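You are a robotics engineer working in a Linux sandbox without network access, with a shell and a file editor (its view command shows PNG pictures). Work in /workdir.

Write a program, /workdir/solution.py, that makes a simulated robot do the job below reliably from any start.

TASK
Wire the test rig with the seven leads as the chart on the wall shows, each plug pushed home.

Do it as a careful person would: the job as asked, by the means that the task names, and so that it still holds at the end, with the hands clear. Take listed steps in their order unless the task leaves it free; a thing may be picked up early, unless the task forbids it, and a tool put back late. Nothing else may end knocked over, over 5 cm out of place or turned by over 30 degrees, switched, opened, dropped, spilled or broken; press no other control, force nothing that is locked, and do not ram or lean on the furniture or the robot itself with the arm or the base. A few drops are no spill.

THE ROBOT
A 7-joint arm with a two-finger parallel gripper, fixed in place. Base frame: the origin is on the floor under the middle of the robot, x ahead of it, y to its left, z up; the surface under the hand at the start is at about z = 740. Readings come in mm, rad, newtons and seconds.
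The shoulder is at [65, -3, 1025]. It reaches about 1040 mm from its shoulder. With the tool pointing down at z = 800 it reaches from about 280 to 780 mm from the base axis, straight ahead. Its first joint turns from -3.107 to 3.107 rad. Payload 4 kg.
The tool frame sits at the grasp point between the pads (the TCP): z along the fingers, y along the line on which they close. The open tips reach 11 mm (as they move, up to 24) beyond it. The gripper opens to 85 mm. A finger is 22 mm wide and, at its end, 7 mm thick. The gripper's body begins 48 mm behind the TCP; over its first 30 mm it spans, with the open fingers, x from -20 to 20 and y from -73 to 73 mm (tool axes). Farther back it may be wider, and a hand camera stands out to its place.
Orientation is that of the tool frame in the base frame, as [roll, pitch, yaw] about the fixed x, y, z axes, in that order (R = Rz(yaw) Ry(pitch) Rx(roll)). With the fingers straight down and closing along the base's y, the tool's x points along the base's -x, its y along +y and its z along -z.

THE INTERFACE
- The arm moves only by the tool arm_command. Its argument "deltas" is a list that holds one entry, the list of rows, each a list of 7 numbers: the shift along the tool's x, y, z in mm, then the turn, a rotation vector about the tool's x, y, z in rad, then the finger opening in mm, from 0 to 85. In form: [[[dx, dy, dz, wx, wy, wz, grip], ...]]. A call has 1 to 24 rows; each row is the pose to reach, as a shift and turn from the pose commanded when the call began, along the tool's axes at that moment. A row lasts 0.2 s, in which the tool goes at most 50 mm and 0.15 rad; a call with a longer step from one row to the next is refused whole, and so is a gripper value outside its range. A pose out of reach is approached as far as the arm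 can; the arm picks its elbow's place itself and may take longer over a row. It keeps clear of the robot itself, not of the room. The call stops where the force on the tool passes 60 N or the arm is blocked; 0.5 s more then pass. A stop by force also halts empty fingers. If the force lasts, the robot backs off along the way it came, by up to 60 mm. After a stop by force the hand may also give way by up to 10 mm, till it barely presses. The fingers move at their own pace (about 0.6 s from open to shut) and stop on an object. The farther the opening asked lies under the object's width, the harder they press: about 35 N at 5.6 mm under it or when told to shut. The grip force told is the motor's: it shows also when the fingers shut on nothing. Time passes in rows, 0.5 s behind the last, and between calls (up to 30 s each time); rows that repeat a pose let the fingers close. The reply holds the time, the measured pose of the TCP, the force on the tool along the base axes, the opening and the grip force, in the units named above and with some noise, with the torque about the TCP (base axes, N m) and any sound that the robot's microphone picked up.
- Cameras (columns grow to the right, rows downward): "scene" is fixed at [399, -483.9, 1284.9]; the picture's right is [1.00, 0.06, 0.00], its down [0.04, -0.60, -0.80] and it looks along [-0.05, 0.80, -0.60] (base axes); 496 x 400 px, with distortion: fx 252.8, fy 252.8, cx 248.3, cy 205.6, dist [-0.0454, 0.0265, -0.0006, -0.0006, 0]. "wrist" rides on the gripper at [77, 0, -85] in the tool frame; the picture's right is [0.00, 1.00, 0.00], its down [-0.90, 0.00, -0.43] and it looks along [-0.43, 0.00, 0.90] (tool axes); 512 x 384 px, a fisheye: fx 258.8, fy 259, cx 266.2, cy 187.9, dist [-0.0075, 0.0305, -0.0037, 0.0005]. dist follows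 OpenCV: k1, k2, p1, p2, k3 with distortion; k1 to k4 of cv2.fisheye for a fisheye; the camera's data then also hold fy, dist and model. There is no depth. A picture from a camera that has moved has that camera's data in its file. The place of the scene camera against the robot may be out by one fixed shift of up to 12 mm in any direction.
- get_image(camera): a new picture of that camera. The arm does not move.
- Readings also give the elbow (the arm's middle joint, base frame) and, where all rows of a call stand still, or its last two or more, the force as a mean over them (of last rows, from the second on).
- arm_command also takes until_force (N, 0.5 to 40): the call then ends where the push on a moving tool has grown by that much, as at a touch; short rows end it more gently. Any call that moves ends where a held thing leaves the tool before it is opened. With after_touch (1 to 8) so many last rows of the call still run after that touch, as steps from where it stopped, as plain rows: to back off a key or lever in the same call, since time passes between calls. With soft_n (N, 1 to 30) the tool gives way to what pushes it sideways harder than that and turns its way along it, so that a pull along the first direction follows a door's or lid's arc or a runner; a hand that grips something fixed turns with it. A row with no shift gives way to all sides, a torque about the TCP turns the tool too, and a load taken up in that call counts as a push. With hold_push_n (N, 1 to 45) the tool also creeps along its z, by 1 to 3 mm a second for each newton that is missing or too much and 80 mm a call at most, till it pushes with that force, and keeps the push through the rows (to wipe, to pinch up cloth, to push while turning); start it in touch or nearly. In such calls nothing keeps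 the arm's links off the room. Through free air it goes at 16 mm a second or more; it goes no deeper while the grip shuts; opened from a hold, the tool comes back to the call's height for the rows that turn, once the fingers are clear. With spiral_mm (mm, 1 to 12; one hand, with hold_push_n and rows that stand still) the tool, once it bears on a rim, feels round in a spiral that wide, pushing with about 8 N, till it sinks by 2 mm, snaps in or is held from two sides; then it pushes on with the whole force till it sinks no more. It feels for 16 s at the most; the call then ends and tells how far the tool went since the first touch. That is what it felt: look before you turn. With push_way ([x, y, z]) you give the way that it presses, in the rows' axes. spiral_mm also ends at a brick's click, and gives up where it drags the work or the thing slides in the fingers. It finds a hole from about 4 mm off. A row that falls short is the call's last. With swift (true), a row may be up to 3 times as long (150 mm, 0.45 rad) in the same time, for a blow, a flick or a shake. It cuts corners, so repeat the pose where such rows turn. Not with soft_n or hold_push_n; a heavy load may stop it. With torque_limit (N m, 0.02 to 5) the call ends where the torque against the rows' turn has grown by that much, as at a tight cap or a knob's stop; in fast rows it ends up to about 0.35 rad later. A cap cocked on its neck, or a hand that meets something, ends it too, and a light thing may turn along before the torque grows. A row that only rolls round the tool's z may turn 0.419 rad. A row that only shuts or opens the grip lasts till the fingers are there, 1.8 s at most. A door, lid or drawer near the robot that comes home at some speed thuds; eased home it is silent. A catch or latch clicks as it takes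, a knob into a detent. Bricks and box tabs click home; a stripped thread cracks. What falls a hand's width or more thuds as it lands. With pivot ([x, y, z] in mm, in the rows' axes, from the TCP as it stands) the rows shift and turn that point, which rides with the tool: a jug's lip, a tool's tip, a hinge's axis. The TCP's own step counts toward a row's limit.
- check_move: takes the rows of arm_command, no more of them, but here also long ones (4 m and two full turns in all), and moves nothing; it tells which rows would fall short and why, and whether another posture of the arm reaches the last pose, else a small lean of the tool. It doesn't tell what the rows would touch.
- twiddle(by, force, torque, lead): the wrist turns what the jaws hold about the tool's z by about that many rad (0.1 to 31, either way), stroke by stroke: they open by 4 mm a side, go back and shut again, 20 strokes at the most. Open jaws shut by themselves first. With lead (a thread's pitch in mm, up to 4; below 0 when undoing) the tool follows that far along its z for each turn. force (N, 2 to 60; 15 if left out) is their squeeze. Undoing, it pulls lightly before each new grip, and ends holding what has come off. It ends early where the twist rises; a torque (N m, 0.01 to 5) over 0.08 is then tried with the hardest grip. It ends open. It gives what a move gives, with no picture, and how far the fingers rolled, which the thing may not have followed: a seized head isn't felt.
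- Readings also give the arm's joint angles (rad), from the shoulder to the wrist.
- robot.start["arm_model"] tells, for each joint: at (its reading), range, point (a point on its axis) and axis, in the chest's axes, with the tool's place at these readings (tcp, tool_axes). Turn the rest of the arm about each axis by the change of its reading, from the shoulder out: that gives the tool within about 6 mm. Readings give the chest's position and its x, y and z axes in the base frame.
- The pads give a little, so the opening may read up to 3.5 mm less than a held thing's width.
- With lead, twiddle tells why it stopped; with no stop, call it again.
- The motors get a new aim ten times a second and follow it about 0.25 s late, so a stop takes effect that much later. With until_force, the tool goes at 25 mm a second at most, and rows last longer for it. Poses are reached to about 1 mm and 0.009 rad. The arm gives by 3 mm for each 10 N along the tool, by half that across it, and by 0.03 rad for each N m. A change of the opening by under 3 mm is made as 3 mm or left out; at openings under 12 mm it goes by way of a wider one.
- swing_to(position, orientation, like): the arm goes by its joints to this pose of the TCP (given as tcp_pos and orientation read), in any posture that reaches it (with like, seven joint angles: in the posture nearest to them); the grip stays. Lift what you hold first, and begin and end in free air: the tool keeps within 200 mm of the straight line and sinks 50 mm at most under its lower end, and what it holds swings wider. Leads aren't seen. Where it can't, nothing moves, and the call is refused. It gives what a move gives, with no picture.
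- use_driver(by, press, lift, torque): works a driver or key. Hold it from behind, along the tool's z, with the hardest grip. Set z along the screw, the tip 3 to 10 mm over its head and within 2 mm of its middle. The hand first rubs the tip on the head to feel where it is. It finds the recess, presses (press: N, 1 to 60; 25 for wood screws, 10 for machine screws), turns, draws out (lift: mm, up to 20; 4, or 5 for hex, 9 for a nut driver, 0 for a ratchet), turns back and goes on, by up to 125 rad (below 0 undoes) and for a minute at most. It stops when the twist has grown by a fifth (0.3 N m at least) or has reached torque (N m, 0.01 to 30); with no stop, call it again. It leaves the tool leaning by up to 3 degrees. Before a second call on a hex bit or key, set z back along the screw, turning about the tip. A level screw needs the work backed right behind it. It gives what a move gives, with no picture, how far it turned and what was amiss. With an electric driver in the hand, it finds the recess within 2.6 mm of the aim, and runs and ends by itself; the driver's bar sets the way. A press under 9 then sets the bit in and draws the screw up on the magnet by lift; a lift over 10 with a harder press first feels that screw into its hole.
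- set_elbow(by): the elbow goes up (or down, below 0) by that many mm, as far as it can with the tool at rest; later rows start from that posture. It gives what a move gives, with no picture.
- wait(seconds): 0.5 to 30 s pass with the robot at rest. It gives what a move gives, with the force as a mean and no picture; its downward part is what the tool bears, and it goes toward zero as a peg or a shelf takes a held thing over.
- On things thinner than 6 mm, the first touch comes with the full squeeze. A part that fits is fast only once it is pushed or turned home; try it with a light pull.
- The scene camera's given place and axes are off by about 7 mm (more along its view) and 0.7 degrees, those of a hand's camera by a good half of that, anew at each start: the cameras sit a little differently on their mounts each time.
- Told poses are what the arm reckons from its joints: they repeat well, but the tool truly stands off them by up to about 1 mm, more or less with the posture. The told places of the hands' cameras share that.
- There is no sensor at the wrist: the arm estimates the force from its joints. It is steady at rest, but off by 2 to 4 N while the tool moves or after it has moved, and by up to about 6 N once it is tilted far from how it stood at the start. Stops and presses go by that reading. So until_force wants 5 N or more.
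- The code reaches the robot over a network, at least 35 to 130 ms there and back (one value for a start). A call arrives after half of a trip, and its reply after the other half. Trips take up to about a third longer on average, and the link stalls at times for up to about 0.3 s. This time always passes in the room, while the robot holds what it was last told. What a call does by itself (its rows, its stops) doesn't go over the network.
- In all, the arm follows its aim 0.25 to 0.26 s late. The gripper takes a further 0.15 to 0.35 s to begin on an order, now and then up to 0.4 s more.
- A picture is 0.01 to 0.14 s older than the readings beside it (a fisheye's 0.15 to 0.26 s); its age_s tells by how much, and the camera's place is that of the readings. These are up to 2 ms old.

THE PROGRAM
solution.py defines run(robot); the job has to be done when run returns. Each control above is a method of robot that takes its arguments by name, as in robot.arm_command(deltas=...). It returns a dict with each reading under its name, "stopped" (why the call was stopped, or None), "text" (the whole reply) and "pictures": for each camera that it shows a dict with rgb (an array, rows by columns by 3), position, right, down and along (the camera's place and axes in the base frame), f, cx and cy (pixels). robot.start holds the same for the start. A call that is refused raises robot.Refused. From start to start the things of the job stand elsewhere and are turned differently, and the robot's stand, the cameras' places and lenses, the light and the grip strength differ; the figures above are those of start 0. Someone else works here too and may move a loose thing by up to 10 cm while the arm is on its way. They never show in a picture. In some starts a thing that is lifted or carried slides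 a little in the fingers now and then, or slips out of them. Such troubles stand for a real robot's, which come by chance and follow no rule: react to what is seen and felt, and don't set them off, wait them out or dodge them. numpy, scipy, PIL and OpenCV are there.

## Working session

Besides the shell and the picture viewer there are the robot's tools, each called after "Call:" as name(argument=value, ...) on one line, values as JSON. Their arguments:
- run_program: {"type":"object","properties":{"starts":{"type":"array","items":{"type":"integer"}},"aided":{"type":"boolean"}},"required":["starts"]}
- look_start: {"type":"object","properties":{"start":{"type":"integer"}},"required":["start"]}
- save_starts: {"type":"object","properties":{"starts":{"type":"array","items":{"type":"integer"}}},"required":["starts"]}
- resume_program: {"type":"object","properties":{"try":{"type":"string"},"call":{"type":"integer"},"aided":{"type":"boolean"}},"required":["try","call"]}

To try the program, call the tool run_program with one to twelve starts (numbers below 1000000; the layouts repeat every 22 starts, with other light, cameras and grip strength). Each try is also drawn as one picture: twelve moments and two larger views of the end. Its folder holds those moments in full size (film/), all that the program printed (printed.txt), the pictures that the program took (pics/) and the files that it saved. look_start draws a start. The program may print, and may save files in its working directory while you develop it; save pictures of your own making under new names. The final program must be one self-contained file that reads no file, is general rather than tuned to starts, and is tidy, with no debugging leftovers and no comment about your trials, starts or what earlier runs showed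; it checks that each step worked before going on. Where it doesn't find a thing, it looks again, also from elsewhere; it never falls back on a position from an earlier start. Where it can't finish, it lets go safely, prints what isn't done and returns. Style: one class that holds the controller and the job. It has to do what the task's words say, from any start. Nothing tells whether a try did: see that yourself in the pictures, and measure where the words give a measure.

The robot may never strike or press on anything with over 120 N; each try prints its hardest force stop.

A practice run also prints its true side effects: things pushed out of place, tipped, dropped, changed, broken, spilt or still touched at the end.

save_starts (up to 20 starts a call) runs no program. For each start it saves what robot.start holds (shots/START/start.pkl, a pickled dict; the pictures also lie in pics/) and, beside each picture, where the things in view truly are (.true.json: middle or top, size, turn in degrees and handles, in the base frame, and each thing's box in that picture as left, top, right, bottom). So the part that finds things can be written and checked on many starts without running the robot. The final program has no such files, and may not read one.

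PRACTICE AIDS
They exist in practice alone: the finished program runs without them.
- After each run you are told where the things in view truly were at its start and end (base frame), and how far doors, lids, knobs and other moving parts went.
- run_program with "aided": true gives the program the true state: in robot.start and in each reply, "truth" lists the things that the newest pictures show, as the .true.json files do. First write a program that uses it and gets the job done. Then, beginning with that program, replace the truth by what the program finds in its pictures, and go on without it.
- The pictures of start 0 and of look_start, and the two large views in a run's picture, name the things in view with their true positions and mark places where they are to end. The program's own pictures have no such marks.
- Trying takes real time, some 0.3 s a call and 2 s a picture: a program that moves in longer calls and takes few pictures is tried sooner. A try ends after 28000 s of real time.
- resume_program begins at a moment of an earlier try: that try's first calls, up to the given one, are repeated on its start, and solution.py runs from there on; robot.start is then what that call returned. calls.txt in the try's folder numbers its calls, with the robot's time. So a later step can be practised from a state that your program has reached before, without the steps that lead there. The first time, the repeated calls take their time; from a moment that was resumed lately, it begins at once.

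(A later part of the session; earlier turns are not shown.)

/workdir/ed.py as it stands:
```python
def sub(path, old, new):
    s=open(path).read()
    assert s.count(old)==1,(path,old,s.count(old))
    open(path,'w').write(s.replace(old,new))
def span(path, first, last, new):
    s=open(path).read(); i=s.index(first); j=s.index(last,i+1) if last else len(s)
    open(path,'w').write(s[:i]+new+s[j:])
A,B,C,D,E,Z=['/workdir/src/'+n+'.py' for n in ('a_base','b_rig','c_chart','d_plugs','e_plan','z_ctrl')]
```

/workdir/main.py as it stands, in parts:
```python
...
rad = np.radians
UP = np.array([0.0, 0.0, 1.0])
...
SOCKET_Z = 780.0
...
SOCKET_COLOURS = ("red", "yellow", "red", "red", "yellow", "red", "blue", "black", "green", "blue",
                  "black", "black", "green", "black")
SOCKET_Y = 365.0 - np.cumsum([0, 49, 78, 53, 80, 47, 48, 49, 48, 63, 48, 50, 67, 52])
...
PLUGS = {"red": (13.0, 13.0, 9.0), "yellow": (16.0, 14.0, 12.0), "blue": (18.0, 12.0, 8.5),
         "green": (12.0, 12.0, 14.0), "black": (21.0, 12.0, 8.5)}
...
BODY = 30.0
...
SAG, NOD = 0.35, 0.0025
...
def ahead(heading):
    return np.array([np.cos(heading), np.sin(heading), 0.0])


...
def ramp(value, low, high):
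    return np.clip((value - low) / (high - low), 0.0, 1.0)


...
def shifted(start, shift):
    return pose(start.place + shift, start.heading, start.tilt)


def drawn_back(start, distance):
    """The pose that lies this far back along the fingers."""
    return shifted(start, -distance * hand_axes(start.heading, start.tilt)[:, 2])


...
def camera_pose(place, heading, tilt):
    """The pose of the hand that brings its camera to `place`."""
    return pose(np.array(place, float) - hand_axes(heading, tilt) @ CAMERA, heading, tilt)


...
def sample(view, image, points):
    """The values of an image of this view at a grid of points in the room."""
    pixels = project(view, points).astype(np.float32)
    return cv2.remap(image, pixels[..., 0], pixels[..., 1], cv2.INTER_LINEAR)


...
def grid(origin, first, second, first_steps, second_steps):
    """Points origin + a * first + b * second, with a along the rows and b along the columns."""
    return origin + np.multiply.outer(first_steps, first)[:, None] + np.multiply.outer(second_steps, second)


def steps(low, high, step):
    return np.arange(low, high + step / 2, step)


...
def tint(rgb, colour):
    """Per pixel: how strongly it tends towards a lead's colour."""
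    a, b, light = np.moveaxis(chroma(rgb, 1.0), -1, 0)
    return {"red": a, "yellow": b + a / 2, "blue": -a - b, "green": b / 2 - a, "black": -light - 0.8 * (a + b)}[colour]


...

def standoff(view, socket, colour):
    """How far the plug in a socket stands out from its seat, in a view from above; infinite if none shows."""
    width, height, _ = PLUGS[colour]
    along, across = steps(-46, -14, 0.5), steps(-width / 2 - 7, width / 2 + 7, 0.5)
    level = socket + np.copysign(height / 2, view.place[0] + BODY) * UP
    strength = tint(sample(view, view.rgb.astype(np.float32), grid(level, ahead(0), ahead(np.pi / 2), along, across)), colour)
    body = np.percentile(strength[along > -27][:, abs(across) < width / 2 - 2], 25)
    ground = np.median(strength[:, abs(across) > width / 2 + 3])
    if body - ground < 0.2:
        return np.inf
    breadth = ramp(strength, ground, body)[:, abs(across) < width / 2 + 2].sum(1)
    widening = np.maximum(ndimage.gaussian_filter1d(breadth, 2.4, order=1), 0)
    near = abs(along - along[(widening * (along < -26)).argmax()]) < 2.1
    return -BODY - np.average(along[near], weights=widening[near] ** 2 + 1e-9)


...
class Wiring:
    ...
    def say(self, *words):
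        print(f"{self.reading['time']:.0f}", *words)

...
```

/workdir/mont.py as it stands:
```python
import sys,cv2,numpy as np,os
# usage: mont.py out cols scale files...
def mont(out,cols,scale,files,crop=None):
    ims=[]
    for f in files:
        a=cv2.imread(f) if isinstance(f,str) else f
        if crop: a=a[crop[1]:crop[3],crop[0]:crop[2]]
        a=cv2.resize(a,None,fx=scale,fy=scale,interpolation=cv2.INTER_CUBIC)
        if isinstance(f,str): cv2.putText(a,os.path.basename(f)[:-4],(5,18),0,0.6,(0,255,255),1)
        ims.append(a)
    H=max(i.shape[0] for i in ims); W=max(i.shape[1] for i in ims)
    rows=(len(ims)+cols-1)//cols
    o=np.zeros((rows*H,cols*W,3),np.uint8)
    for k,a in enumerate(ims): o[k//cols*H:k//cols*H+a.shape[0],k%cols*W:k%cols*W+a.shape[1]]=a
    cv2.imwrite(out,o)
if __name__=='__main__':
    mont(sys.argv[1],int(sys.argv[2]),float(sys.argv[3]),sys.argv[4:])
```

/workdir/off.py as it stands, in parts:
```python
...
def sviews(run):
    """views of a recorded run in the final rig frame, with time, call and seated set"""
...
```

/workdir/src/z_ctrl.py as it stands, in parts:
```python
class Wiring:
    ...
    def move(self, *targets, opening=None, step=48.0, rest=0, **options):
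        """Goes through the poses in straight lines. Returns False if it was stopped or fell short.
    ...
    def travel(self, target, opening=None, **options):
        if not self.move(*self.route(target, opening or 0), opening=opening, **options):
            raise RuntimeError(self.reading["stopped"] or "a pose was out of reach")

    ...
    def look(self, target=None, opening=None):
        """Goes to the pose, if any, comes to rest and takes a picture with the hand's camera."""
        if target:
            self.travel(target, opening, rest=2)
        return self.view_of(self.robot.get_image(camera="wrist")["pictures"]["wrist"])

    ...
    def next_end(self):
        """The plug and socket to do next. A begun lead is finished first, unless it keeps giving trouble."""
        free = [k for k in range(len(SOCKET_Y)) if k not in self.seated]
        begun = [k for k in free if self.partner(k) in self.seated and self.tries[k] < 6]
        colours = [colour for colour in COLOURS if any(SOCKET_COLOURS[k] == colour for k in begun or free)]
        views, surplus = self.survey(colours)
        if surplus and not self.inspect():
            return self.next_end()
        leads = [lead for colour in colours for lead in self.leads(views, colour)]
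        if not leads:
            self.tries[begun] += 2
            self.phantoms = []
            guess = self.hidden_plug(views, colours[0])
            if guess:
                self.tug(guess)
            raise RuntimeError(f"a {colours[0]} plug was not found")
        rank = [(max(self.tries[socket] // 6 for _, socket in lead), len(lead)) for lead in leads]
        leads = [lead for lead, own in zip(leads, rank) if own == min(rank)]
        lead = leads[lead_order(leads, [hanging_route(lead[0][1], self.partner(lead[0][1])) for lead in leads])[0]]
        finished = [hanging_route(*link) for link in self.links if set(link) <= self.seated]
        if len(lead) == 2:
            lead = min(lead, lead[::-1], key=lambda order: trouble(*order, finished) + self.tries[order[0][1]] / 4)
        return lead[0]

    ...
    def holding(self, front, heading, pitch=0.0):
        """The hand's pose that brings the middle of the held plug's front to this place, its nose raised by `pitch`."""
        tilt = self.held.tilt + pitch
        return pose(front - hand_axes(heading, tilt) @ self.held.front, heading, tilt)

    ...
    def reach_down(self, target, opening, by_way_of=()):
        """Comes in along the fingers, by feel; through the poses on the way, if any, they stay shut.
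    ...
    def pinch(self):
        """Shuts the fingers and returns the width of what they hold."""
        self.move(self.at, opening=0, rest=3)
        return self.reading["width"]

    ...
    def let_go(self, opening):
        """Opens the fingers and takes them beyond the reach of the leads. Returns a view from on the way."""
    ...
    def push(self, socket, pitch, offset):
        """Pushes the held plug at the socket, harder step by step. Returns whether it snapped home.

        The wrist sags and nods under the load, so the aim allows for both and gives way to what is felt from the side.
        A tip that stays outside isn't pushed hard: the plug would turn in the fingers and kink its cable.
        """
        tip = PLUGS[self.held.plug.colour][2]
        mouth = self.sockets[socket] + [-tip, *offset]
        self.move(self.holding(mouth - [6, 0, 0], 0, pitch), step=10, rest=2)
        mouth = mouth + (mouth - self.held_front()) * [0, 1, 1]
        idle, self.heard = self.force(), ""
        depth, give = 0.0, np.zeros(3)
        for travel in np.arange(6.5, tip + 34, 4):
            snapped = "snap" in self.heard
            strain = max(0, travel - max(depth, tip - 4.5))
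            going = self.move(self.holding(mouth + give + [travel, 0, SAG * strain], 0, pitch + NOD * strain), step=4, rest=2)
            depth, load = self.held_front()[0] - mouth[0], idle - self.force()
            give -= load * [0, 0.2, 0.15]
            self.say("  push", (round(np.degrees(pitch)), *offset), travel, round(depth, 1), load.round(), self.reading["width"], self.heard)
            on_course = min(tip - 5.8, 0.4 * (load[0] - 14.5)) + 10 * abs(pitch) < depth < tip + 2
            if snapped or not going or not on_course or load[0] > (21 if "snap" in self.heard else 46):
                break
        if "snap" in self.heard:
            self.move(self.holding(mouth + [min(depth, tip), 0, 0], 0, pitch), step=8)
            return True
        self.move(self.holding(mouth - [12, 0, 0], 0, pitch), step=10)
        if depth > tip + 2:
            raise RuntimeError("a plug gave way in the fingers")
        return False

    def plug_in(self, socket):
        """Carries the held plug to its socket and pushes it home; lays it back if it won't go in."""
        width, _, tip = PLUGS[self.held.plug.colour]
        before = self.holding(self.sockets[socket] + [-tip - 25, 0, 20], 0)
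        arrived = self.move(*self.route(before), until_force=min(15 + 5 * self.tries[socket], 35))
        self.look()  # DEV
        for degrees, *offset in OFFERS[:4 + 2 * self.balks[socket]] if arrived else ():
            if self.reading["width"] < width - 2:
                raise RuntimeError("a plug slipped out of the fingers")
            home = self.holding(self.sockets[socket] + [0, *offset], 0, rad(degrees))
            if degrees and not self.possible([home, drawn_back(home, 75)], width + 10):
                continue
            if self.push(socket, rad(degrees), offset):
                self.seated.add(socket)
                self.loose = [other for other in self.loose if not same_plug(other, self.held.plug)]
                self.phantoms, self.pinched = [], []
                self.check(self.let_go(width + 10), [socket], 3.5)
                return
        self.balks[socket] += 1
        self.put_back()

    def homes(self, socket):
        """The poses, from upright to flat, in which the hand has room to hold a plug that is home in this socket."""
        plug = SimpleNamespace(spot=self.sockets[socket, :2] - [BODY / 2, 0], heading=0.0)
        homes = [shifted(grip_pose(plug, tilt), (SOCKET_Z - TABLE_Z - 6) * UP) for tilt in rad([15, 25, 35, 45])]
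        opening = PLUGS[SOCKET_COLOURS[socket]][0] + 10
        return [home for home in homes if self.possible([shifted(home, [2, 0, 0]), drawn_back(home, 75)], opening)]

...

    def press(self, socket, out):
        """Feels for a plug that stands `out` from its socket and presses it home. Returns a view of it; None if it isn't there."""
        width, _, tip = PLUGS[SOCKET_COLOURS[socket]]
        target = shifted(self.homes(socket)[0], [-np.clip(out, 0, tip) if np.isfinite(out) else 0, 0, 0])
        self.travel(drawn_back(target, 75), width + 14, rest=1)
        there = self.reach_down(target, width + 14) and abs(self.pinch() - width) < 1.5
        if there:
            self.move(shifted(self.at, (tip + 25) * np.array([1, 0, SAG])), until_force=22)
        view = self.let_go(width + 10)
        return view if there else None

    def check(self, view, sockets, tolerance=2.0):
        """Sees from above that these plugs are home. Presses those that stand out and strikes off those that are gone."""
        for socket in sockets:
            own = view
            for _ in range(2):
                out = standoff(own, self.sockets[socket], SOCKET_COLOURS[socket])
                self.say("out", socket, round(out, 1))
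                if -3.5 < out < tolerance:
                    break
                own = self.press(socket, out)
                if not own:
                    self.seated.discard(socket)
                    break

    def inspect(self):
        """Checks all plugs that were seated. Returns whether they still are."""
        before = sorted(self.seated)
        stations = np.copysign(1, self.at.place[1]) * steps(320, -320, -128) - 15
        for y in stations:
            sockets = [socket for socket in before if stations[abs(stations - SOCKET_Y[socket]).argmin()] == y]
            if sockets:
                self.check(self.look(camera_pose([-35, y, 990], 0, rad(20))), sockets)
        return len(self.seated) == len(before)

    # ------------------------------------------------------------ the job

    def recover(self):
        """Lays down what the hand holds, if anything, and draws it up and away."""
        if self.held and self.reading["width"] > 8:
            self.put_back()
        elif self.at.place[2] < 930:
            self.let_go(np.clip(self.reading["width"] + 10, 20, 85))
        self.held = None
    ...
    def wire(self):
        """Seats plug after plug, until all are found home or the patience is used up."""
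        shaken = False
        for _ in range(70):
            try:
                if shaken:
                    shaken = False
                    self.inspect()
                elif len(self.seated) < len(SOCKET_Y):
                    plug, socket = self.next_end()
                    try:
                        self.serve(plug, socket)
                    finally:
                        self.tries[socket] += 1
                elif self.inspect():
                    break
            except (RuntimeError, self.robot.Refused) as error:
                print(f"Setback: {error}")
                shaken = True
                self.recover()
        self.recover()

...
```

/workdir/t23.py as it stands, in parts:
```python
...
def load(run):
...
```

View /workdir/v/a.png

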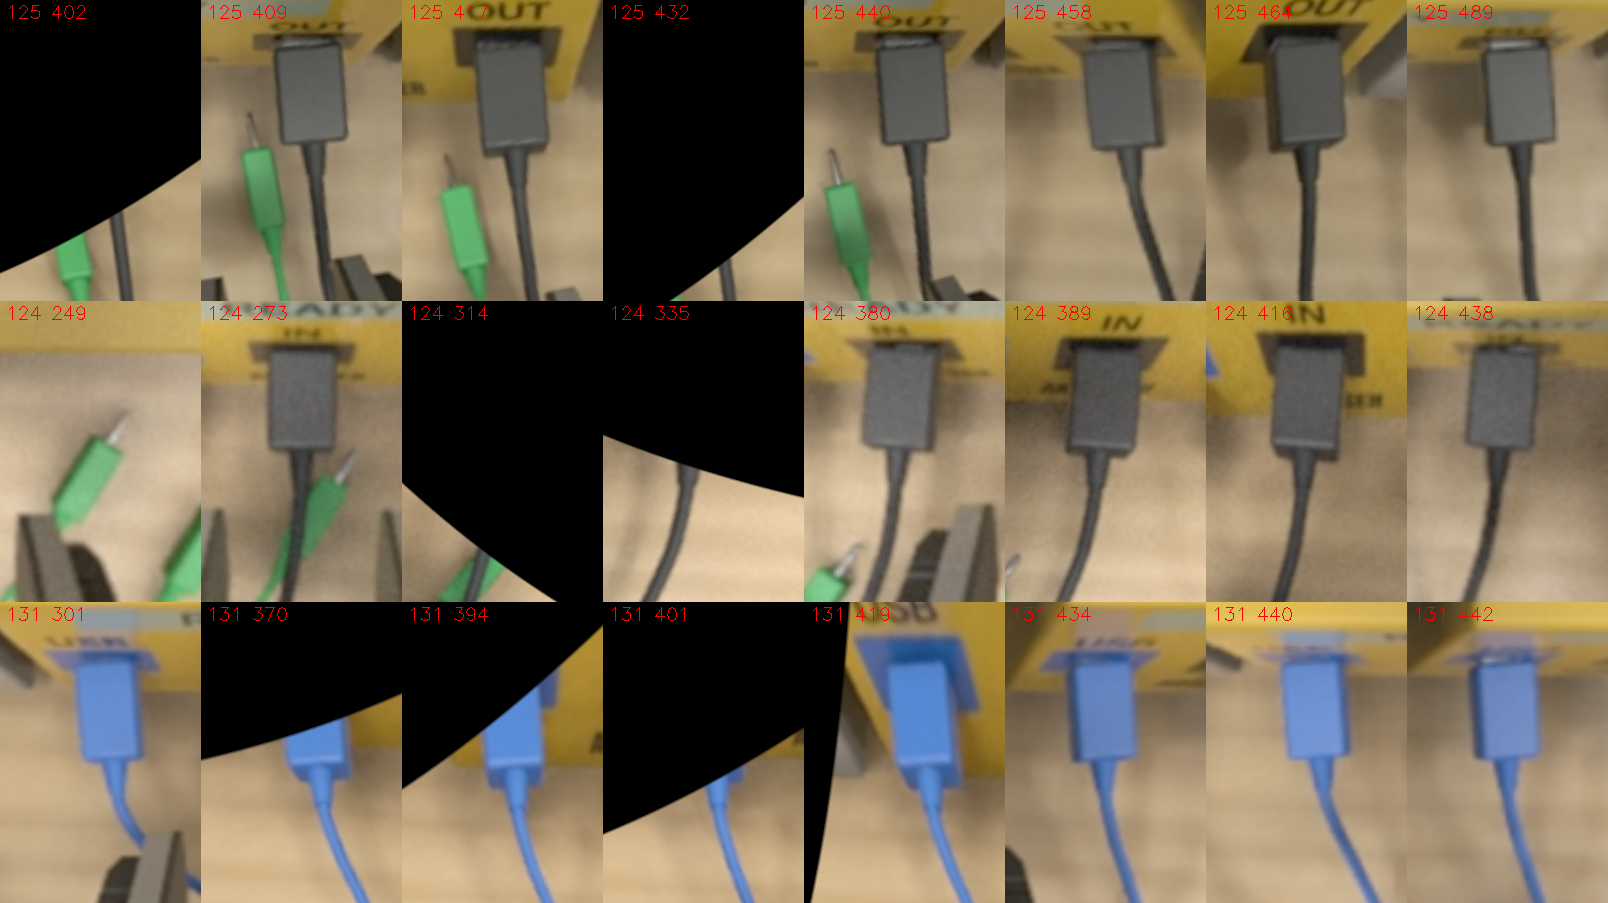

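```bash
cd /workdir && cat > t53.py <<'E'
import pickle,glob,re,numpy as np
from main import *
for run in sorted(glob.glob('runs/020_*'))[:5]:
    r=pickle.load(open(run+'/log.pkl','rb'))[0][2]; p=r['pictures']['wrist']; R=Rotation.from_euler('xyz',r['orientation']).as_matrix()
    print(((np.array(p['position'])-r['tcp_pos'])@R).round(1),(np.array(p['along'])@R).round(4),(np.array(p['right'])@R).round(4))
T=[]
for run in sorted(glob.glob('runs/020_*')+glob.glob('runs/018_*')+glob.glob('runs/016_*')):
    o={}
    for l in open(run+'/say.txt'):
        m=re.match(r'\d+ out (\d+) (\S+)',l)
        if m: o[int(m[1])]=float(m[2])
    if len(o)==14: T.append([o[k] for k in range(14)]); print(run[5:].ljust(13),' '.join('%5.1f'%v for v in T[-1]))
T=np.array(T); print(' '*13,' '.join('%5.1f'%v for v in np.median(T,0))); print(' '*13,' '.join('%5.1f'%v for v in T.std(0)))
E
python3 t53.py
```

```text
[ 76.3   0.1 -84.5] [-4.314e-01 -9.000e-04  9.021e-01] [-7.e-04  1.e+00  7.e-04]
[ 77.   -0.5 -84.4] [-4.292e-01  6.000e-04  9.032e-01] [-4.e-04  1.e+00 -9.e-04]
[ 77.1   0.4 -84.8] [-0.4307 -0.0014  0.9026] [-6.0e-04  1.0e+00  1.2e-03]
[ 76.3  -0.1 -84.7] [-4.295e-01 -6.000e-04  9.031e-01] [-2.1e-03  1.0e+00 -3.0e-04]
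[ 76.7   0.2 -84.7] [-0.4303 -0.0011  0.9027] [-3.e-04  1.e+00  1.e-03]
016_start14     0.1  -0.1  -0.9  -1.0   0.1  -0.6  -0.1   2.8   0.6  -0.0  -0.1  -0.1  -0.1   0.0
016_start15     0.7   0.5   0.2   1.0   0.4   0.4   1.6  -0.1  -0.1  -0.0   0.1  -0.1  -0.3  -0.1
016_start18     0.4   0.0  -0.5  -0.4  -0.0  -0.0   0.5  -0.1   0.6  -0.0   0.1   0.5  -0.4  -0.0
016_start19    -0.1  -0.5  -0.6  -0.6  -0.4  -1.0  -0.0  -0.5  -0.4  -0.5  -0.4  -0.8  -0.6  -0.7
016_start21    -0.3  -0.4  -0.5  -0.5   0.1  -0.4  -0.0  -1.0  -1.0  -0.9  -0.4  -0.8  -0.8  -0.4
016_start23     0.5   0.6   0.0   0.4   0.4  -0.0   1.6  -0.4  -0.1   0.1  -0.1   0.6   0.2   0.1
016_start24     0.0   0.1  -0.4  -0.4  -0.0   0.1   0.4  -0.4  -0.4  -0.3   0.1  -0.4  -0.1  -0.5
016_start26    -1.4  -0.5  -1.0  -0.6  -0.1  -0.0  -0.1  -0.9  -1.0  -0.9  -0.5  -0.4  -0.5  -0.2
018_start28     0.5   1.1  -0.4  -0.5   0.0   0.1  -0.1  -0.1  -0.1   0.2   0.4   0.4   0.5   0.5
018_start31     1.9   0.9   0.4   0.5   0.6   0.2   1.4   0.9   0.6   0.5   0.6   0.5   0.4  -0.1
018_start32     0.4   0.0  -0.3  -0.4   0.4  -0.4   0.6  -0.4  -0.4  -0.5  -0.3  -0.2   0.2   0.0
018_start35     0.5   0.8  -0.0   0.1   0.3  -0.0   0.5  -0.3  -0.5  -0.0   0.0   0.1   0.0   0.1
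018_start36    -0.4   0.1  -0.1  -0.1   0.5   0.1  -0.1  -0.1   0.5  -0.1   0.6  -0.1   0.5  -0.1
018_start37    -0.3  -0.5  -0.0  -0.1   0.5  -0.0   0.4  -0.4  -0.5  -0.4   0.7   1.9  -0.6  -0.6
018_start45     0.5  -0.5   0.4   0.5  -0.5  -1.0  -0.4  -0.7  -0.6  -0.4  -0.1   1.0  -0.4  -0.4
018_start48     0.6   0.6   0.1   0.0   0.4  -0.1   0.2  -0.6  -0.6  -0.1  -0.2  -0.4   0.0   0.0
020_start110   -0.9  -0.6  -1.0  -1.0  -0.6  -1.1  -0.5  -1.1  -0.9  -0.5  -0.4  -0.3  -0.4  -0.1
020_start111    0.1   0.8   0.1   0.4   0.5   0.2   0.5  -1.1  -1.0  -0.5  -0.3   0.7   0.1  -0.0
020_start112   -0.1   0.4  -0.0   0.3   0.4  -0.1  -0.9   0.3   0.0   0.0   0.0  -0.1   0.5   0.2
020_start113    0.5   0.5  -0.5  -0.4   0.4  -0.3   0.2   0.1   0.1  -0.1  -0.0  -0.3  -0.3  -0.1
020_start114    0.5   0.5   0.4   0.1   0.6   0.1   1.0  -0.5   0.0  -0.0   0.4   0.5   0.1  -0.1
020_start115    0.1   0.3  -0.5  -0.0   0.4   0.1   0.4  -0.4  -0.5  -0.5  -0.3  -0.7  -0.5  -0.8
020_start117    0.0  -0.1  -0.4  -0.1   0.4   0.0   1.0  -0.1  -0.4   0.6   0.1  -0.1   0.5   0.1
020_start118    0.1   0.5  -0.0  -0.1   0.0  -0.3   0.1  -0.4  -0.5  -0.5   0.1  -0.4  -0.5  -0.5
020_start119    0.7   0.4   0.5   0.5   0.9  -0.1   0.6   0.0   0.1  -0.1  -0.1  -0.1   0.1  -0.6
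020_start120    0.1   0.5  -0.1  -0.1   0.6  -0.1   0.4  -0.2  -0.5   0.0   0.2   0.0   0.5   0.2
020_start121    0.4   0.3   0.1  -0.3   0.5   0.0   0.1  -0.1  -0.0   0.1   0.2   0.4   0.0   0.1
                0.1   0.3  -0.1  -0.1   0.4   0.0   0.4  -0.4  -0.4  -0.1   0.0  -0.1   0.0  -0.1
                0.6   0.5   0.4   0.5   0.4   0.4   0.6   0.7   0.5   0.4   0.3   0.6   0.4   0.3
```

```bash
cd /workdir && grep -n " out 7" runs/016_start14/say.txt; tail -25 runs/016_start14/say.txt | cut -c1-120; cat > t54.py <<'E'
from off import *
import re
D=[]
for run in sorted(glob.glob('runs/020_*')+glob.glob('runs/018_*')+glob.glob('runs/016_*')+glob.glob('runs/022_*')):
    try: V=sviews(run)
    except Exception as e: print(run,e); continue
    V=[v for v in V if abs(v.told_place[2]-990)<6 and abs(v.told_place[0]+35)<6 and len(v.seated)==14][-6:]
    if len(V)==6: D.append((run,V))
pickle.dump(D,open('insp.pkl','wb')); print(len(D))
E
python3 t54.py
```

```text
126:398 out 7 -1.7
190:568 out 7 1.4
262:746 out 7 2.8
716 == socket 11 black tilt 20
720 plug [-121.5 -188.8] 61 [0.61, 6.0, 0.0, 35.0, 0.02, -0.06]
726 gripped 20.8 33.9 [11.1  0.  34.2]
734   push (0, 0, 0) 6.5 2.3 [ 8. -1. -2.] 20.8 
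735   push (0, 0, 0) 10.5 3.9 [ 9. -1.  1.] 20.8 
736   push (0, 0, 0) 14.5 8.4 [8. 0. 1.] 20.8 heard: snap
738   push (0, 0, 0) 18.5 8.7 [15.  0. -2.] 20.8 heard: snap
741 out 11 0.1
743 out 12 -0.1
743 out 13 0.0
744 out 9 -0.0
744 out 10 -0.1
744 out 11 -0.1
746 out 7 2.8
755 halted [-23. -39. 807.] stopped in row 1: the force on the tool changed by as much as was asked; the commanded pose 
758 pressed 7 0.0
758 out 8 0.6
760 out 4 0.1
760 out 5 -0.6
760 out 6 -0.1
761 out 2 -0.9
761 out 3 -1.0
763 out 0 0.1
763 out 1 -0.1
All seven leads are plugged in.
28
```

```bash
cd /workdir && cat > t55.py <<'E'
from off import *
D=pickle.load(open('insp.pkl','rb'))
def standoff2(view, socket, colour):
    width, height, _ = PLUGS[colour]
    along, across = steps(-46, -14, 0.25), steps(-width / 2 - 7, width / 2 + 7, 0.5)
    level = socket + np.copysign(height / 2, view.place[0] + BODY) * UP
    strength = tint(sample(view, view.rgb.astype(np.float32), grid(level, ahead(0), ahead(np.pi / 2), along, across)), colour)
    body = np.percentile(strength[along > -27][:, abs(across) < width / 2 - 2], 25)
    ground = np.median(strength[:, abs(across) > width / 2 + 3])
    if body - ground < 0.2:
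        return np.inf
    breadth = ramp(strength, ground, body)[:, abs(across) < width / 2 + 2].sum(1)
    widening = np.maximum(ndimage.gaussian_filter1d(breadth, 4.8, order=1), 0)
    near = abs(along - along[(widening * (along < -26)).argmax()]) < 2.1
    return -BODY - np.average(along[near], weights=widening[near] ** 2 + 1e-9)
for name,f,flat in (('old',standoff,0),('old flat',standoff,1),('fine flat',standoff2,1)):
    T=[]
    for run,V in D:
        o=[]
        for k in range(14):
            v=min(V,key=lambda v:abs(v.told_place[1]-SOCKET_Y[k]))
            o.append(f(v,v.sockets[k]*[1-flat,1,1],SOCKET_COLOURS[k]))
        T.append(o)
    T=np.array(T); R=T-np.median(T,1,keepdims=True); b=np.median(R,0); R2=R-b
    print(name); print(' bias',b.round(1)); print(' mad',np.median(abs(R))*1.48,np.median(abs(R2))*1.48, (R>0.8).sum(),(R<-0.8).sum(),(R2>0.7).sum(),(R2<-0.7).sum())
for (run,V),r in zip(D,R): print(run[5:].ljust(13),' '.join('%5.1f'%v for v in r))
E
python3 t55.py
```

```text
old
 bias [ 0.3  0.3 -0.1 -0.   0.4 -0.1  0.5 -0.2 -0.2 -0.1  0.  -0.1 -0.  -0. ]
 mad 0.3329731018889379 0.2528084929709373 15 5 13 6
old flat
 bias [-0.1  0.4 -0.  -0.   0.4 -0.   0.1 -0.2 -0.2 -0.   0.1 -0.   0.  -0.1]
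 mad 0.22790755376052485 0.210275058781545 14 6 9 6
fine flat
 bias [-0.2  0.4 -0.  -0.   0.3 -0.   0.2 -0.1 -0.2 -0.   0.1 -0.   0.  -0.2]
 mad 0.28699480918424713 0.24805383280191676 13 5 9 7
016_start14    -0.8  -0.3  -1.0  -1.1   0.1  -0.8  -0.3   2.9   0.7   0.2   0.1   0.1  -0.1   0.1
016_start15     0.2   0.7   0.3   0.9   0.1   0.1   0.1  -0.4  -0.4  -0.3  -0.1  -0.2  -0.3  -0.2
016_start18    -0.3   0.2  -0.4  -0.1   0.2  -0.0   0.0   0.0  -0.0   0.0   0.2   0.5  -0.3  -0.2
016_start19    -0.5   0.2  -0.1  -0.1   0.3  -0.4   0.1   0.1   0.2   0.1   0.2  -0.2  -0.2  -0.3
016_start21    -0.5  -0.0  -0.2   0.0   0.8   0.3   0.4  -0.1  -0.3  -0.1   0.4  -0.0   0.1   0.4
016_start23    -0.0   0.7   0.0   0.3   0.4  -0.0   0.8  -0.3  -0.1  -0.0  -0.1   0.5   0.2  -0.0
016_start24     0.0   0.6  -0.0  -0.2   0.2   0.2   0.2  -0.0  -0.2  -0.0   0.3  -0.2   0.0  -0.2
016_start26    -0.7   0.1  -0.0  -0.2   0.0  -0.0   0.3  -0.3  -0.3  -0.0   0.0   0.1   0.0   0.3
018_start28     0.2   1.4  -0.1  -0.2   0.3   0.2  -0.2  -0.2  -0.3   0.0   0.1  -0.0   0.0  -0.1
018_start31     0.4   0.7  -0.0   0.0   0.2  -0.2  -0.0   0.3  -0.5  -0.0   0.1   0.0  -0.1  -0.5
018_start32    -0.1   0.4  -0.0  -0.1   0.7   0.0   0.4   0.2  -0.0  -0.0   0.0  -0.0   0.3  -0.0
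018_start35    -0.0   0.8  -0.0   0.2   0.2   0.0   0.3  -0.1  -0.3   0.0  -0.0  -0.0   0.0  -0.1
018_start36    -0.4   0.2  -0.2  -0.2   0.5   0.0   0.2  -0.2   0.3  -0.0   0.7  -0.2   0.5  -0.2
018_start37    -0.5  -0.1   0.1   0.1   0.6   0.1   0.3  -0.1  -0.3  -0.2   0.9   1.9  -0.6  -0.5
018_start45    -0.1  -0.0   0.6   0.8   0.0  -0.5   0.0  -0.3  -0.2   0.0   0.1   1.3  -0.0  -0.2
018_start48     0.0   0.8   0.2   0.1   0.5   0.0   0.1  -0.5  -0.6  -0.2  -0.2  -0.4  -0.0  -0.1
020_start110   -1.1  -0.1  -0.5  -0.4   0.1  -0.2   0.2  -0.2  -0.1   0.2   0.2   0.2   0.1   0.1
020_start111   -0.4   0.7  -0.0   0.1   0.0   0.1   0.0  -1.1  -1.0  -0.6  -0.5   0.5   0.0  -0.4
020_start112   -0.2   0.4  -0.0   0.1   0.2  -0.3   0.0   0.1  -0.1  -0.0  -0.0  -0.2   0.5   0.3
020_start113   -0.5   0.4  -0.6  -0.3   0.4  -0.2   0.2   0.1   0.0  -0.2  -0.0  -0.1   0.0   0.2
020_start114   -0.5   0.4   0.0  -0.0   0.5   0.1   0.3  -0.4  -0.0  -0.3   0.0   0.2  -0.2  -0.5
020_start115    0.4   0.8  -0.1   0.3   0.6   0.4   0.3  -0.1  -0.2  -0.2   0.1  -0.4  -0.1  -0.4
020_start117   -0.2   0.4  -0.2  -0.1   0.2  -0.3   0.0  -0.2  -0.3   0.7   0.1  -0.0   0.6   0.1
020_start118   -0.0   0.9   0.2   0.2   0.4  -0.0   0.2   0.0  -0.3  -0.3   0.3  -0.1  -0.3  -0.4
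020_start119    0.5   0.8   0.5   0.5   0.6  -0.2   0.5  -0.1  -0.0  -0.2  -0.2  -0.2   0.0  -0.6
020_start120   -0.5   0.6  -0.2  -0.2   0.6   0.1  -0.0  -0.2  -0.5   0.0   0.1  -0.1   0.4   0.1
020_start121   -0.3   0.3   0.2  -0.3   0.4  -0.0   0.0  -0.0  -0.0   0.2   0.2   0.2  -0.1  -0.1
022_start116    0.0   1.0   0.1   0.6   0.8  -0.0   0.3  -0.4  -0.2  -0.4   0.0  -0.3  -0.1  -0.2
```

```bash
cd /workdir && python3 - <<'E'
from ed import *
span(Z,"    def press(self, socket, out):","    # ------------------------------------------------------------ the job",'''    def press(self, socket, out):
        """Feels for a plug that stands `out` from its socket and presses it home. Strikes it off if it isn't there."""
        width, _, tip = PLUGS[SOCKET_COLOURS[socket]]
        target = shifted(self.homes(socket)[0], [-np.clip(out, 0, tip) if np.isfinite(out) else 0, 0, 0])
        self.say("press", socket, round(out, 1))
        self.travel(drawn_back(target, 75), width + 14, rest=1)
        if self.reach_down(target, width + 14) and abs(self.pinch() - width) < 1.5:
            self.move(shifted(self.at, (tip + 25) * np.array([1, 0, SAG])), until_force=22)
        else:
            self.seated.discard(socket)
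        self.let_go(width + 10)

    def inspect(self, tolerance=2.0):
        """Looks at the seated plugs from above, and presses and returns those that stand out more than the others."""
        outs = {}
        stations = np.copysign(1, self.at.place[1]) * steps(320, -320, -128) - 15
        for y in stations:
            sockets = [socket for socket in self.seated if stations[abs(stations - SOCKET_Y[socket]).argmin()] == y]
            if sockets:
                view = self.look(camera_pose([-35, y, 990], 0, rad(20)))
                outs.update((socket, standoff(view, socket)) for socket in sockets)
        usual = np.clip(np.median([0, *outs.values()]), -0.8, 0.8)
        self.say("outs", round(usual, 1), " ".join("%d:%.1f" % (k, outs[k] - usual) for k in sorted(outs)))
        proud = [socket for socket, out in outs.items() if not -3.5 < out - usual < tolerance]
        for socket in proud:
            self.press(socket, outs[socket] - usual)
        return set(proud)

    def settle(self):
        """Presses home the plugs that cables have worked loose. Returns whether all are still in their sockets."""
        for tolerance in (0.8, 1.1, 1.5, 2.0):
            if not self.inspect(tolerance):
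                break
        return len(self.seated) == len(SOCKET_Y)

''')
sub(Z,"                self.check(self.let_go(width + 10), [socket], 3.5)\n","                out = standoff(self.let_go(width + 10), socket)\n                self.say(\"out\", socket, round(out, 1))\n                if abs(out) > 3.5:\n                    self.press(socket, out)\n")
sub(Z,"if surplus and not self.inspect():","if surplus and self.inspect() - self.seated:")
sub(Z,"elif self.inspect():\n                    break","elif self.settle():\n                    break")
sub(Z,"self.move(self.holding(mouth + [min(depth, tip), 0, 0], 0, pitch), step=8)","self.move(self.holding(mouth + [depth, 0, 0], 0, pitch), step=8)")
sub(D,"def standoff(view, socket, colour):","def standoff(view, socket):")
sub(D,"""    width, height, _ = PLUGS[colour]
    along, across = steps(-46""","""    colour = SOCKET_COLOURS[socket]
    width, height, _ = PLUGS[colour]
    along, across = steps(-46""")
sub(D,"level = socket + np.copysign(height / 2, view.place[0] + BODY) * UP","level = [0, SOCKET_Y[socket], SOCKET_Z] + np.copysign(height / 2, view.place[0] + BODY) * UP")
E
cat > a1.txt <<'E'
w.settle()
w.recover()
E
tail -4 runs/018_start37/calls.txt; tail -8 runs/018_start37/say.txt; n=$(tail -1 runs/018_start37/calls.txt | cut -d' ' -f1); python3 build.py resume runs/018_start37 $n act a1.txt; echo $n
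```

```text
494 1000.1 s arm_command
495 1000.2 s get_image
496 1002.5 s arm_command
497 1002.6 s get_image
982 out 4 0.5
982 out 5 -0.0
982 out 6 0.4
984 out 2 -0.0
984 out 3 -0.1
986 out 0 -0.3
986 out 1 -0.5
All seven leads are plugged in.
[0, 1, 2, 3, 4, 5, 6, 7, 8, 9, 10, 11, 12, 13]
497
```

Call:
resume_program(try="018_start37", call=497)

```text
start 37: the program ran to its end; ended at 1076 s after 47 calls; force stops 0; side effects: none; picture: runs/024_start37/film.png
truly, at the start (base frame, mm): red power lead middle [328.0, 171.0, 743.0]; red power plug middle [429.0, 227.0, 746.0], turned -73.0 degrees; red power plug middle [443.0, 182.0, 746.0], turned -73.0 degrees; yellow network lead middle [382.0, 102.0, 743.0]; yellow network plug middle [492.0, 139.0, 747.0], turned -83.0 degrees; yellow network plug middle [498.0, 91.0, 747.0], turned -83.0 degrees; red power lead middle [411.0, -31.0, 743.0]; red power plug middle [521.0, 6.0, 746.0], turned -83.0 degrees; red power plug middle [527.0, -42.0, 746.0], turned -83.0 degrees; blue usb lead middle [429.0, -157.0, 743.0]; blue usb plug middle [520.0, -86.0, 746.0], turned -64.0 degrees; blue usb plug middle [541.0, -130.0, 746.0], turned -64.0 degrees; black video lead middle [438.0, -228.0, 743.0]; black video plug middle [543.0, -180.0, 746.0], turned -77.0 degrees; black video plug middle [554.0, -227.0, 746.0], turned -77.0 degrees; green audio lead middle [426.0, -346.0, 742.0]
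truly, at the end (base frame, mm): red power lead middle [461.0, 190.0, 761.0]; red power plug middle [570.0, 252.0, 780.0], turned -90.0 degrees; red power plug middle [570.0, 125.0, 780.0], turned -90.0 degrees; yellow network lead middle [470.0, 97.0, 766.0]; yellow network plug middle [571.0, 203.0, 780.0], turned -89.0 degrees; yellow network plug middle [571.0, -7.0, 780.0], turned -90.0 degrees; red power lead middle [461.0, 9.0, 761.0]; red power plug middle [570.0, 72.0, 780.0], turned -90.0 degrees; red power plug middle [570.0, -55.0, 780.0], turned -90.0 degrees; blue usb lead middle [466.0, -196.0, 762.0]; blue usb plug middle [569.0, -103.0, 780.0], turned -89.0 degrees; blue usb plug middle [569.0, -263.0, 780.0], turned -90.0 degrees; black video lead middle [467.0, -224.0, 762.0]; black video plug middle [569.0, -152.0, 780.0], turned -90.0 degrees; black video plug middle [569.0, -311.0, 780.0], turned -90.0 degrees; green audio lead middle [474.0, -313.0, 765.0]
```

```bash
cd /workdir; cat runs/024_start37/say.txt | cut -c1-200; ls runs/024_start37/pics | grep png
```

```text
1013 outs -0.1 0:-0.3 1:0.5 2:-0.2 3:-0.0 4:0.0 5:-0.4 6:-0.0 7:-0.3 8:0.0 9:0.6 10:1.3 11:2.2 12:0.1 13:-0.2
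1013 press 10 1.3
1023 halted [ -22. -198.  806.] stopped in row 1: the force on the tool changed by as much as was asked; the commanded pose now lies on the row's line, as far along as the tool got []
1035 press 11 2.2
1044 halted [ -23. -248.  806.] stopped in row 1: the force on the tool changed by as much as was asked; the commanded pose now lies on the row's line, as far along as the tool got []
1066 outs -0.4 0:0.4 1:0.8 2:-0.0 3:0.0 4:0.4 5:-0.1 6:0.3 7:-0.0 8:-0.1 9:0.4 10:-0.1 11:0.0 12:-0.2 13:-0.2
551_wrist.png
553_wrist.png
555_wrist.png
557_wrist.png
559_wrist.png
561_wrist.png
563_wrist.png
571_wrist.png
581_wrist.png
584_wrist.png
586_wrist.png
588_wrist.png
590_wrist.png
592_wrist.png
594_wrist.png
597_wrist.png
```

```bash
cd /workdir && python3 - <<'E'
import cv2,numpy as np
from mont import mont
ims=[]
for n in (553,586,555,588,561,592,594):
    im=cv2.imread('runs/024_start37/pics/%d_wrist.png'%n)[95:190,160:360]
    im=cv2.resize((255*(im/255.)**0.7).astype(np.uint8),None,fx=3,fy=3,interpolation=cv2.INTER_CUBIC); cv2.putText(im,str(n),(5,18),0,0.6,(0,0,255),1); ims.append(im)
mont('v/a.png',2,1,ims)
E
```

```text
(no output)
```

View /workdir/v/a.png

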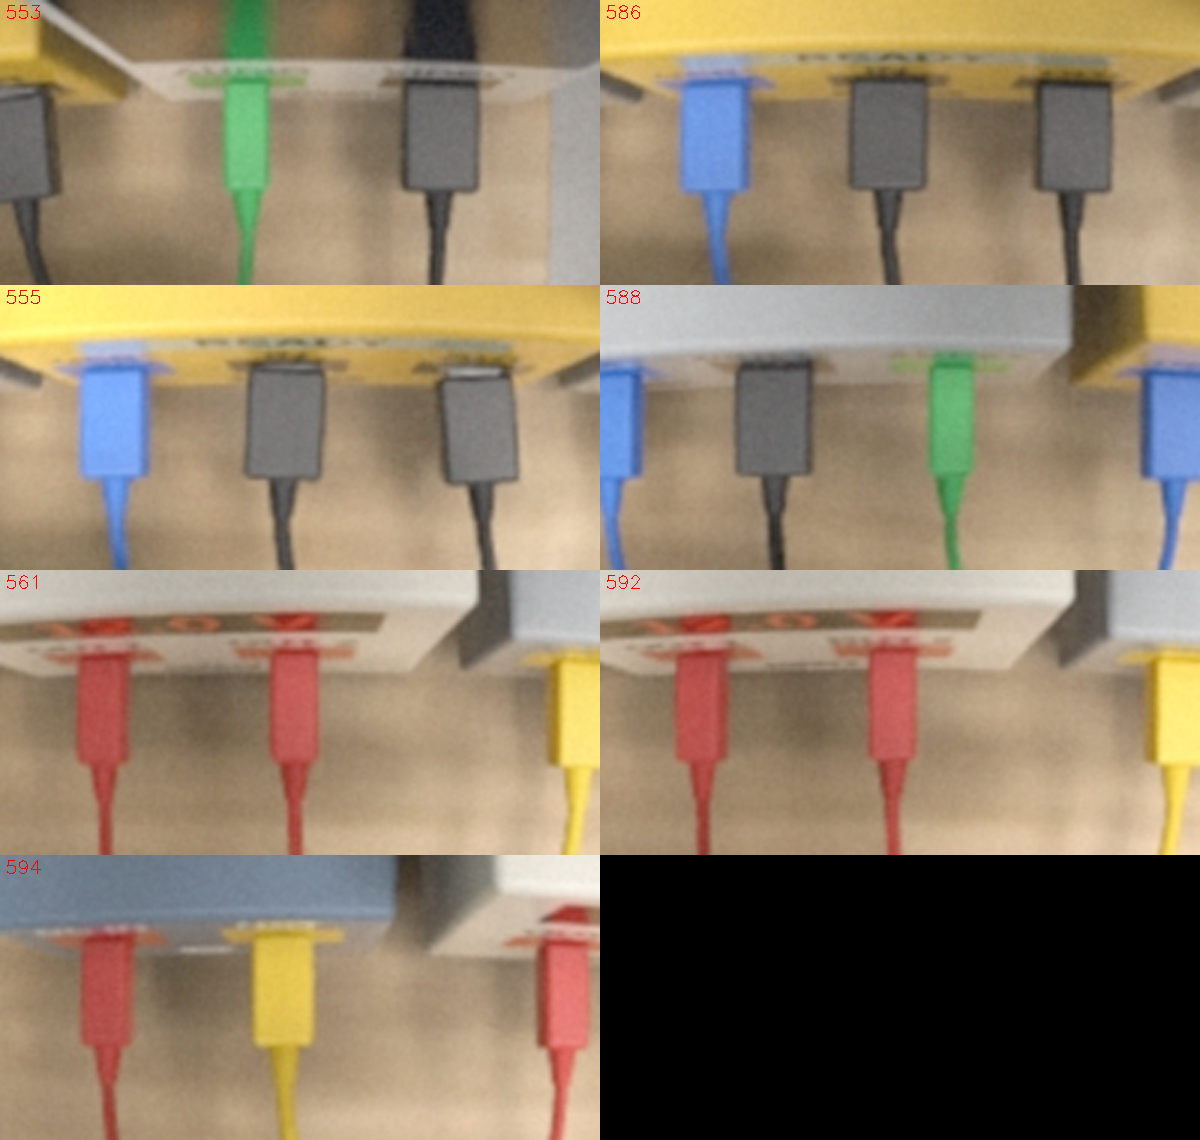

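```bash
cd /workdir && python3 build.py final && python3 lint.py && python3 -c "import solution" && cp solution.py final_v8.py && rm -rf src_v8 && cp -r src src_v8 && sed -n '/def plug_in/,/def homes/p;/checking the work/,$p' solution.py
```

```text
1312 42                 print(f"Setback: {error}")
1323 38             print(f"Stopped: {error}")
1325 102         print(f"Not plugged in: {', '.join(undone)}" if undone else "All seven leads are plugged in.")
    def plug_in(self, socket):
        """Carries the held plug to its socket and pushes it home; lays it back if it won't go in."""
        width, _, tip = PLUGS[self.held.plug.colour]
        before = self.holding(self.sockets[socket] + [-tip - 25, 0, 20], 0)
        arrived = self.move(*self.route(before), until_force=min(15 + 5 * self.tries[socket], 35))
        for degrees, *offset in OFFERS[:4 + 2 * self.balks[socket]] if arrived else ():
            if self.reading["width"] < width - 2:
                raise RuntimeError("a plug slipped out of the fingers")
            home = self.holding(self.sockets[socket] + [0, *offset], 0, rad(degrees))
            if degrees and not self.possible([home, drawn_back(home, 75)], width + 10):
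                continue
            if self.push(socket, rad(degrees), offset):
                self.seated.add(socket)
                self.loose = [other for other in self.loose if not same_plug(other, self.held.plug)]
                self.phantoms, self.pinched = [], []
                out = standoff(self.let_go(width + 10), socket)
                if abs(out) > 3.5:
                    self.press(socket, out)
                return
        self.balks[socket] += 1
        self.put_back()

    def homes(self, socket):
    # ------------------------------------------------------------ checking the work

    def press(self, socket, out):
        """Feels for a plug that stands `out` from its socket and presses it home. Strikes it off if it isn't there."""
        width, _, tip = PLUGS[SOCKET_COLOURS[socket]]
        target = shifted(self.homes(socket)[0], [-np.clip(out, 0, tip) if np.isfinite(out) else 0, 0, 0])
        self.travel(drawn_back(target, 75), width + 14, rest=1)
        if self.reach_down(target, width + 14) and abs(self.pinch() - width) < 1.5:
            self.move(shifted(self.at, (tip + 25) * np.array([1, 0, SAG])), until_force=22)
        else:
            self.seated.discard(socket)
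        self.let_go(width + 10)

    def inspect(self, tolerance=2.0):
        """Looks at the seated plugs from above, and presses and returns those that stand out more than the others."""
        outs = {}
        stations = np.copysign(1, self.at.place[1]) * steps(320, -320, -128) - 15
        for y in stations:
            sockets = [socket for socket in self.seated if stations[abs(stations - SOCKET_Y[socket]).argmin()] == y]
            if sockets:
                view = self.look(camera_pose([-35, y, 990], 0, rad(20)))
                outs.update((socket, standoff(view, socket)) for socket in sockets)
        usual = np.clip(np.median([0, *outs.values()]), -0.8, 0.8)
        proud = [socket for socket, out in outs.items() if not -3.5 < out - usual < tolerance]
        for socket in proud:
            self.press(socket, outs[socket] - usual)
        return set(proud)

    def settle(self):
        """Presses home the plugs that cables have worked loose. Returns whether all are still in their sockets."""
        for tolerance in (0.8, 1.1, 1.5, 2.0):
            if not self.inspect(tolerance):
                break
        return len(self.seated) == len(SOCKET_Y)

    # ------------------------------------------------------------ the job

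    def recover(self):
        """Lays down what the hand holds, if anything, and draws it up and away."""
        if self.held and self.reading["width"] > 8:
            self.put_back()
        elif self.at.place[2] < 930:
            self.let_go(np.clip(self.reading["width"] + 10, 20, 85))
        self.held = None
        self.move(shifted(self.at, [min(0, -150 - self.at.place[0]), 0, max(0, 980 - self.at.place[2])]), step=30)

    def wire(self):
        """Seats plug after plug, until all are found home or the patience is used up."""
        shaken = False
        for _ in range(70):
            try:
                if shaken:
                    shaken = False
                    self.inspect()
                elif len(self.seated) < len(SOCKET_Y):
                    plug, socket = self.next_end()
                    try:
                        self.serve(plug, socket)
                    finally:
                        self.tries[socket] += 1
                elif self.settle():
                    break
            except (RuntimeError, self.robot.Refused) as error:
                print(f"Setback: {error}")
                shaken = True
                self.recover()
        self.recover()

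    def work(self):
        try:
            self.find_rig()
            self.find_links()
            self.wire()
        except (RuntimeError, self.robot.Refused) as error:
            print(f"Stopped: {error}")
        undone = [name for socket, name in enumerate(SOCKET_NAMES) if socket not in self.seated]
        print(f"Not plugged in: {', '.join(undone)}" if undone else "All seven leads are plugged in.")


def run(robot):
    Wiring(robot).work()
```

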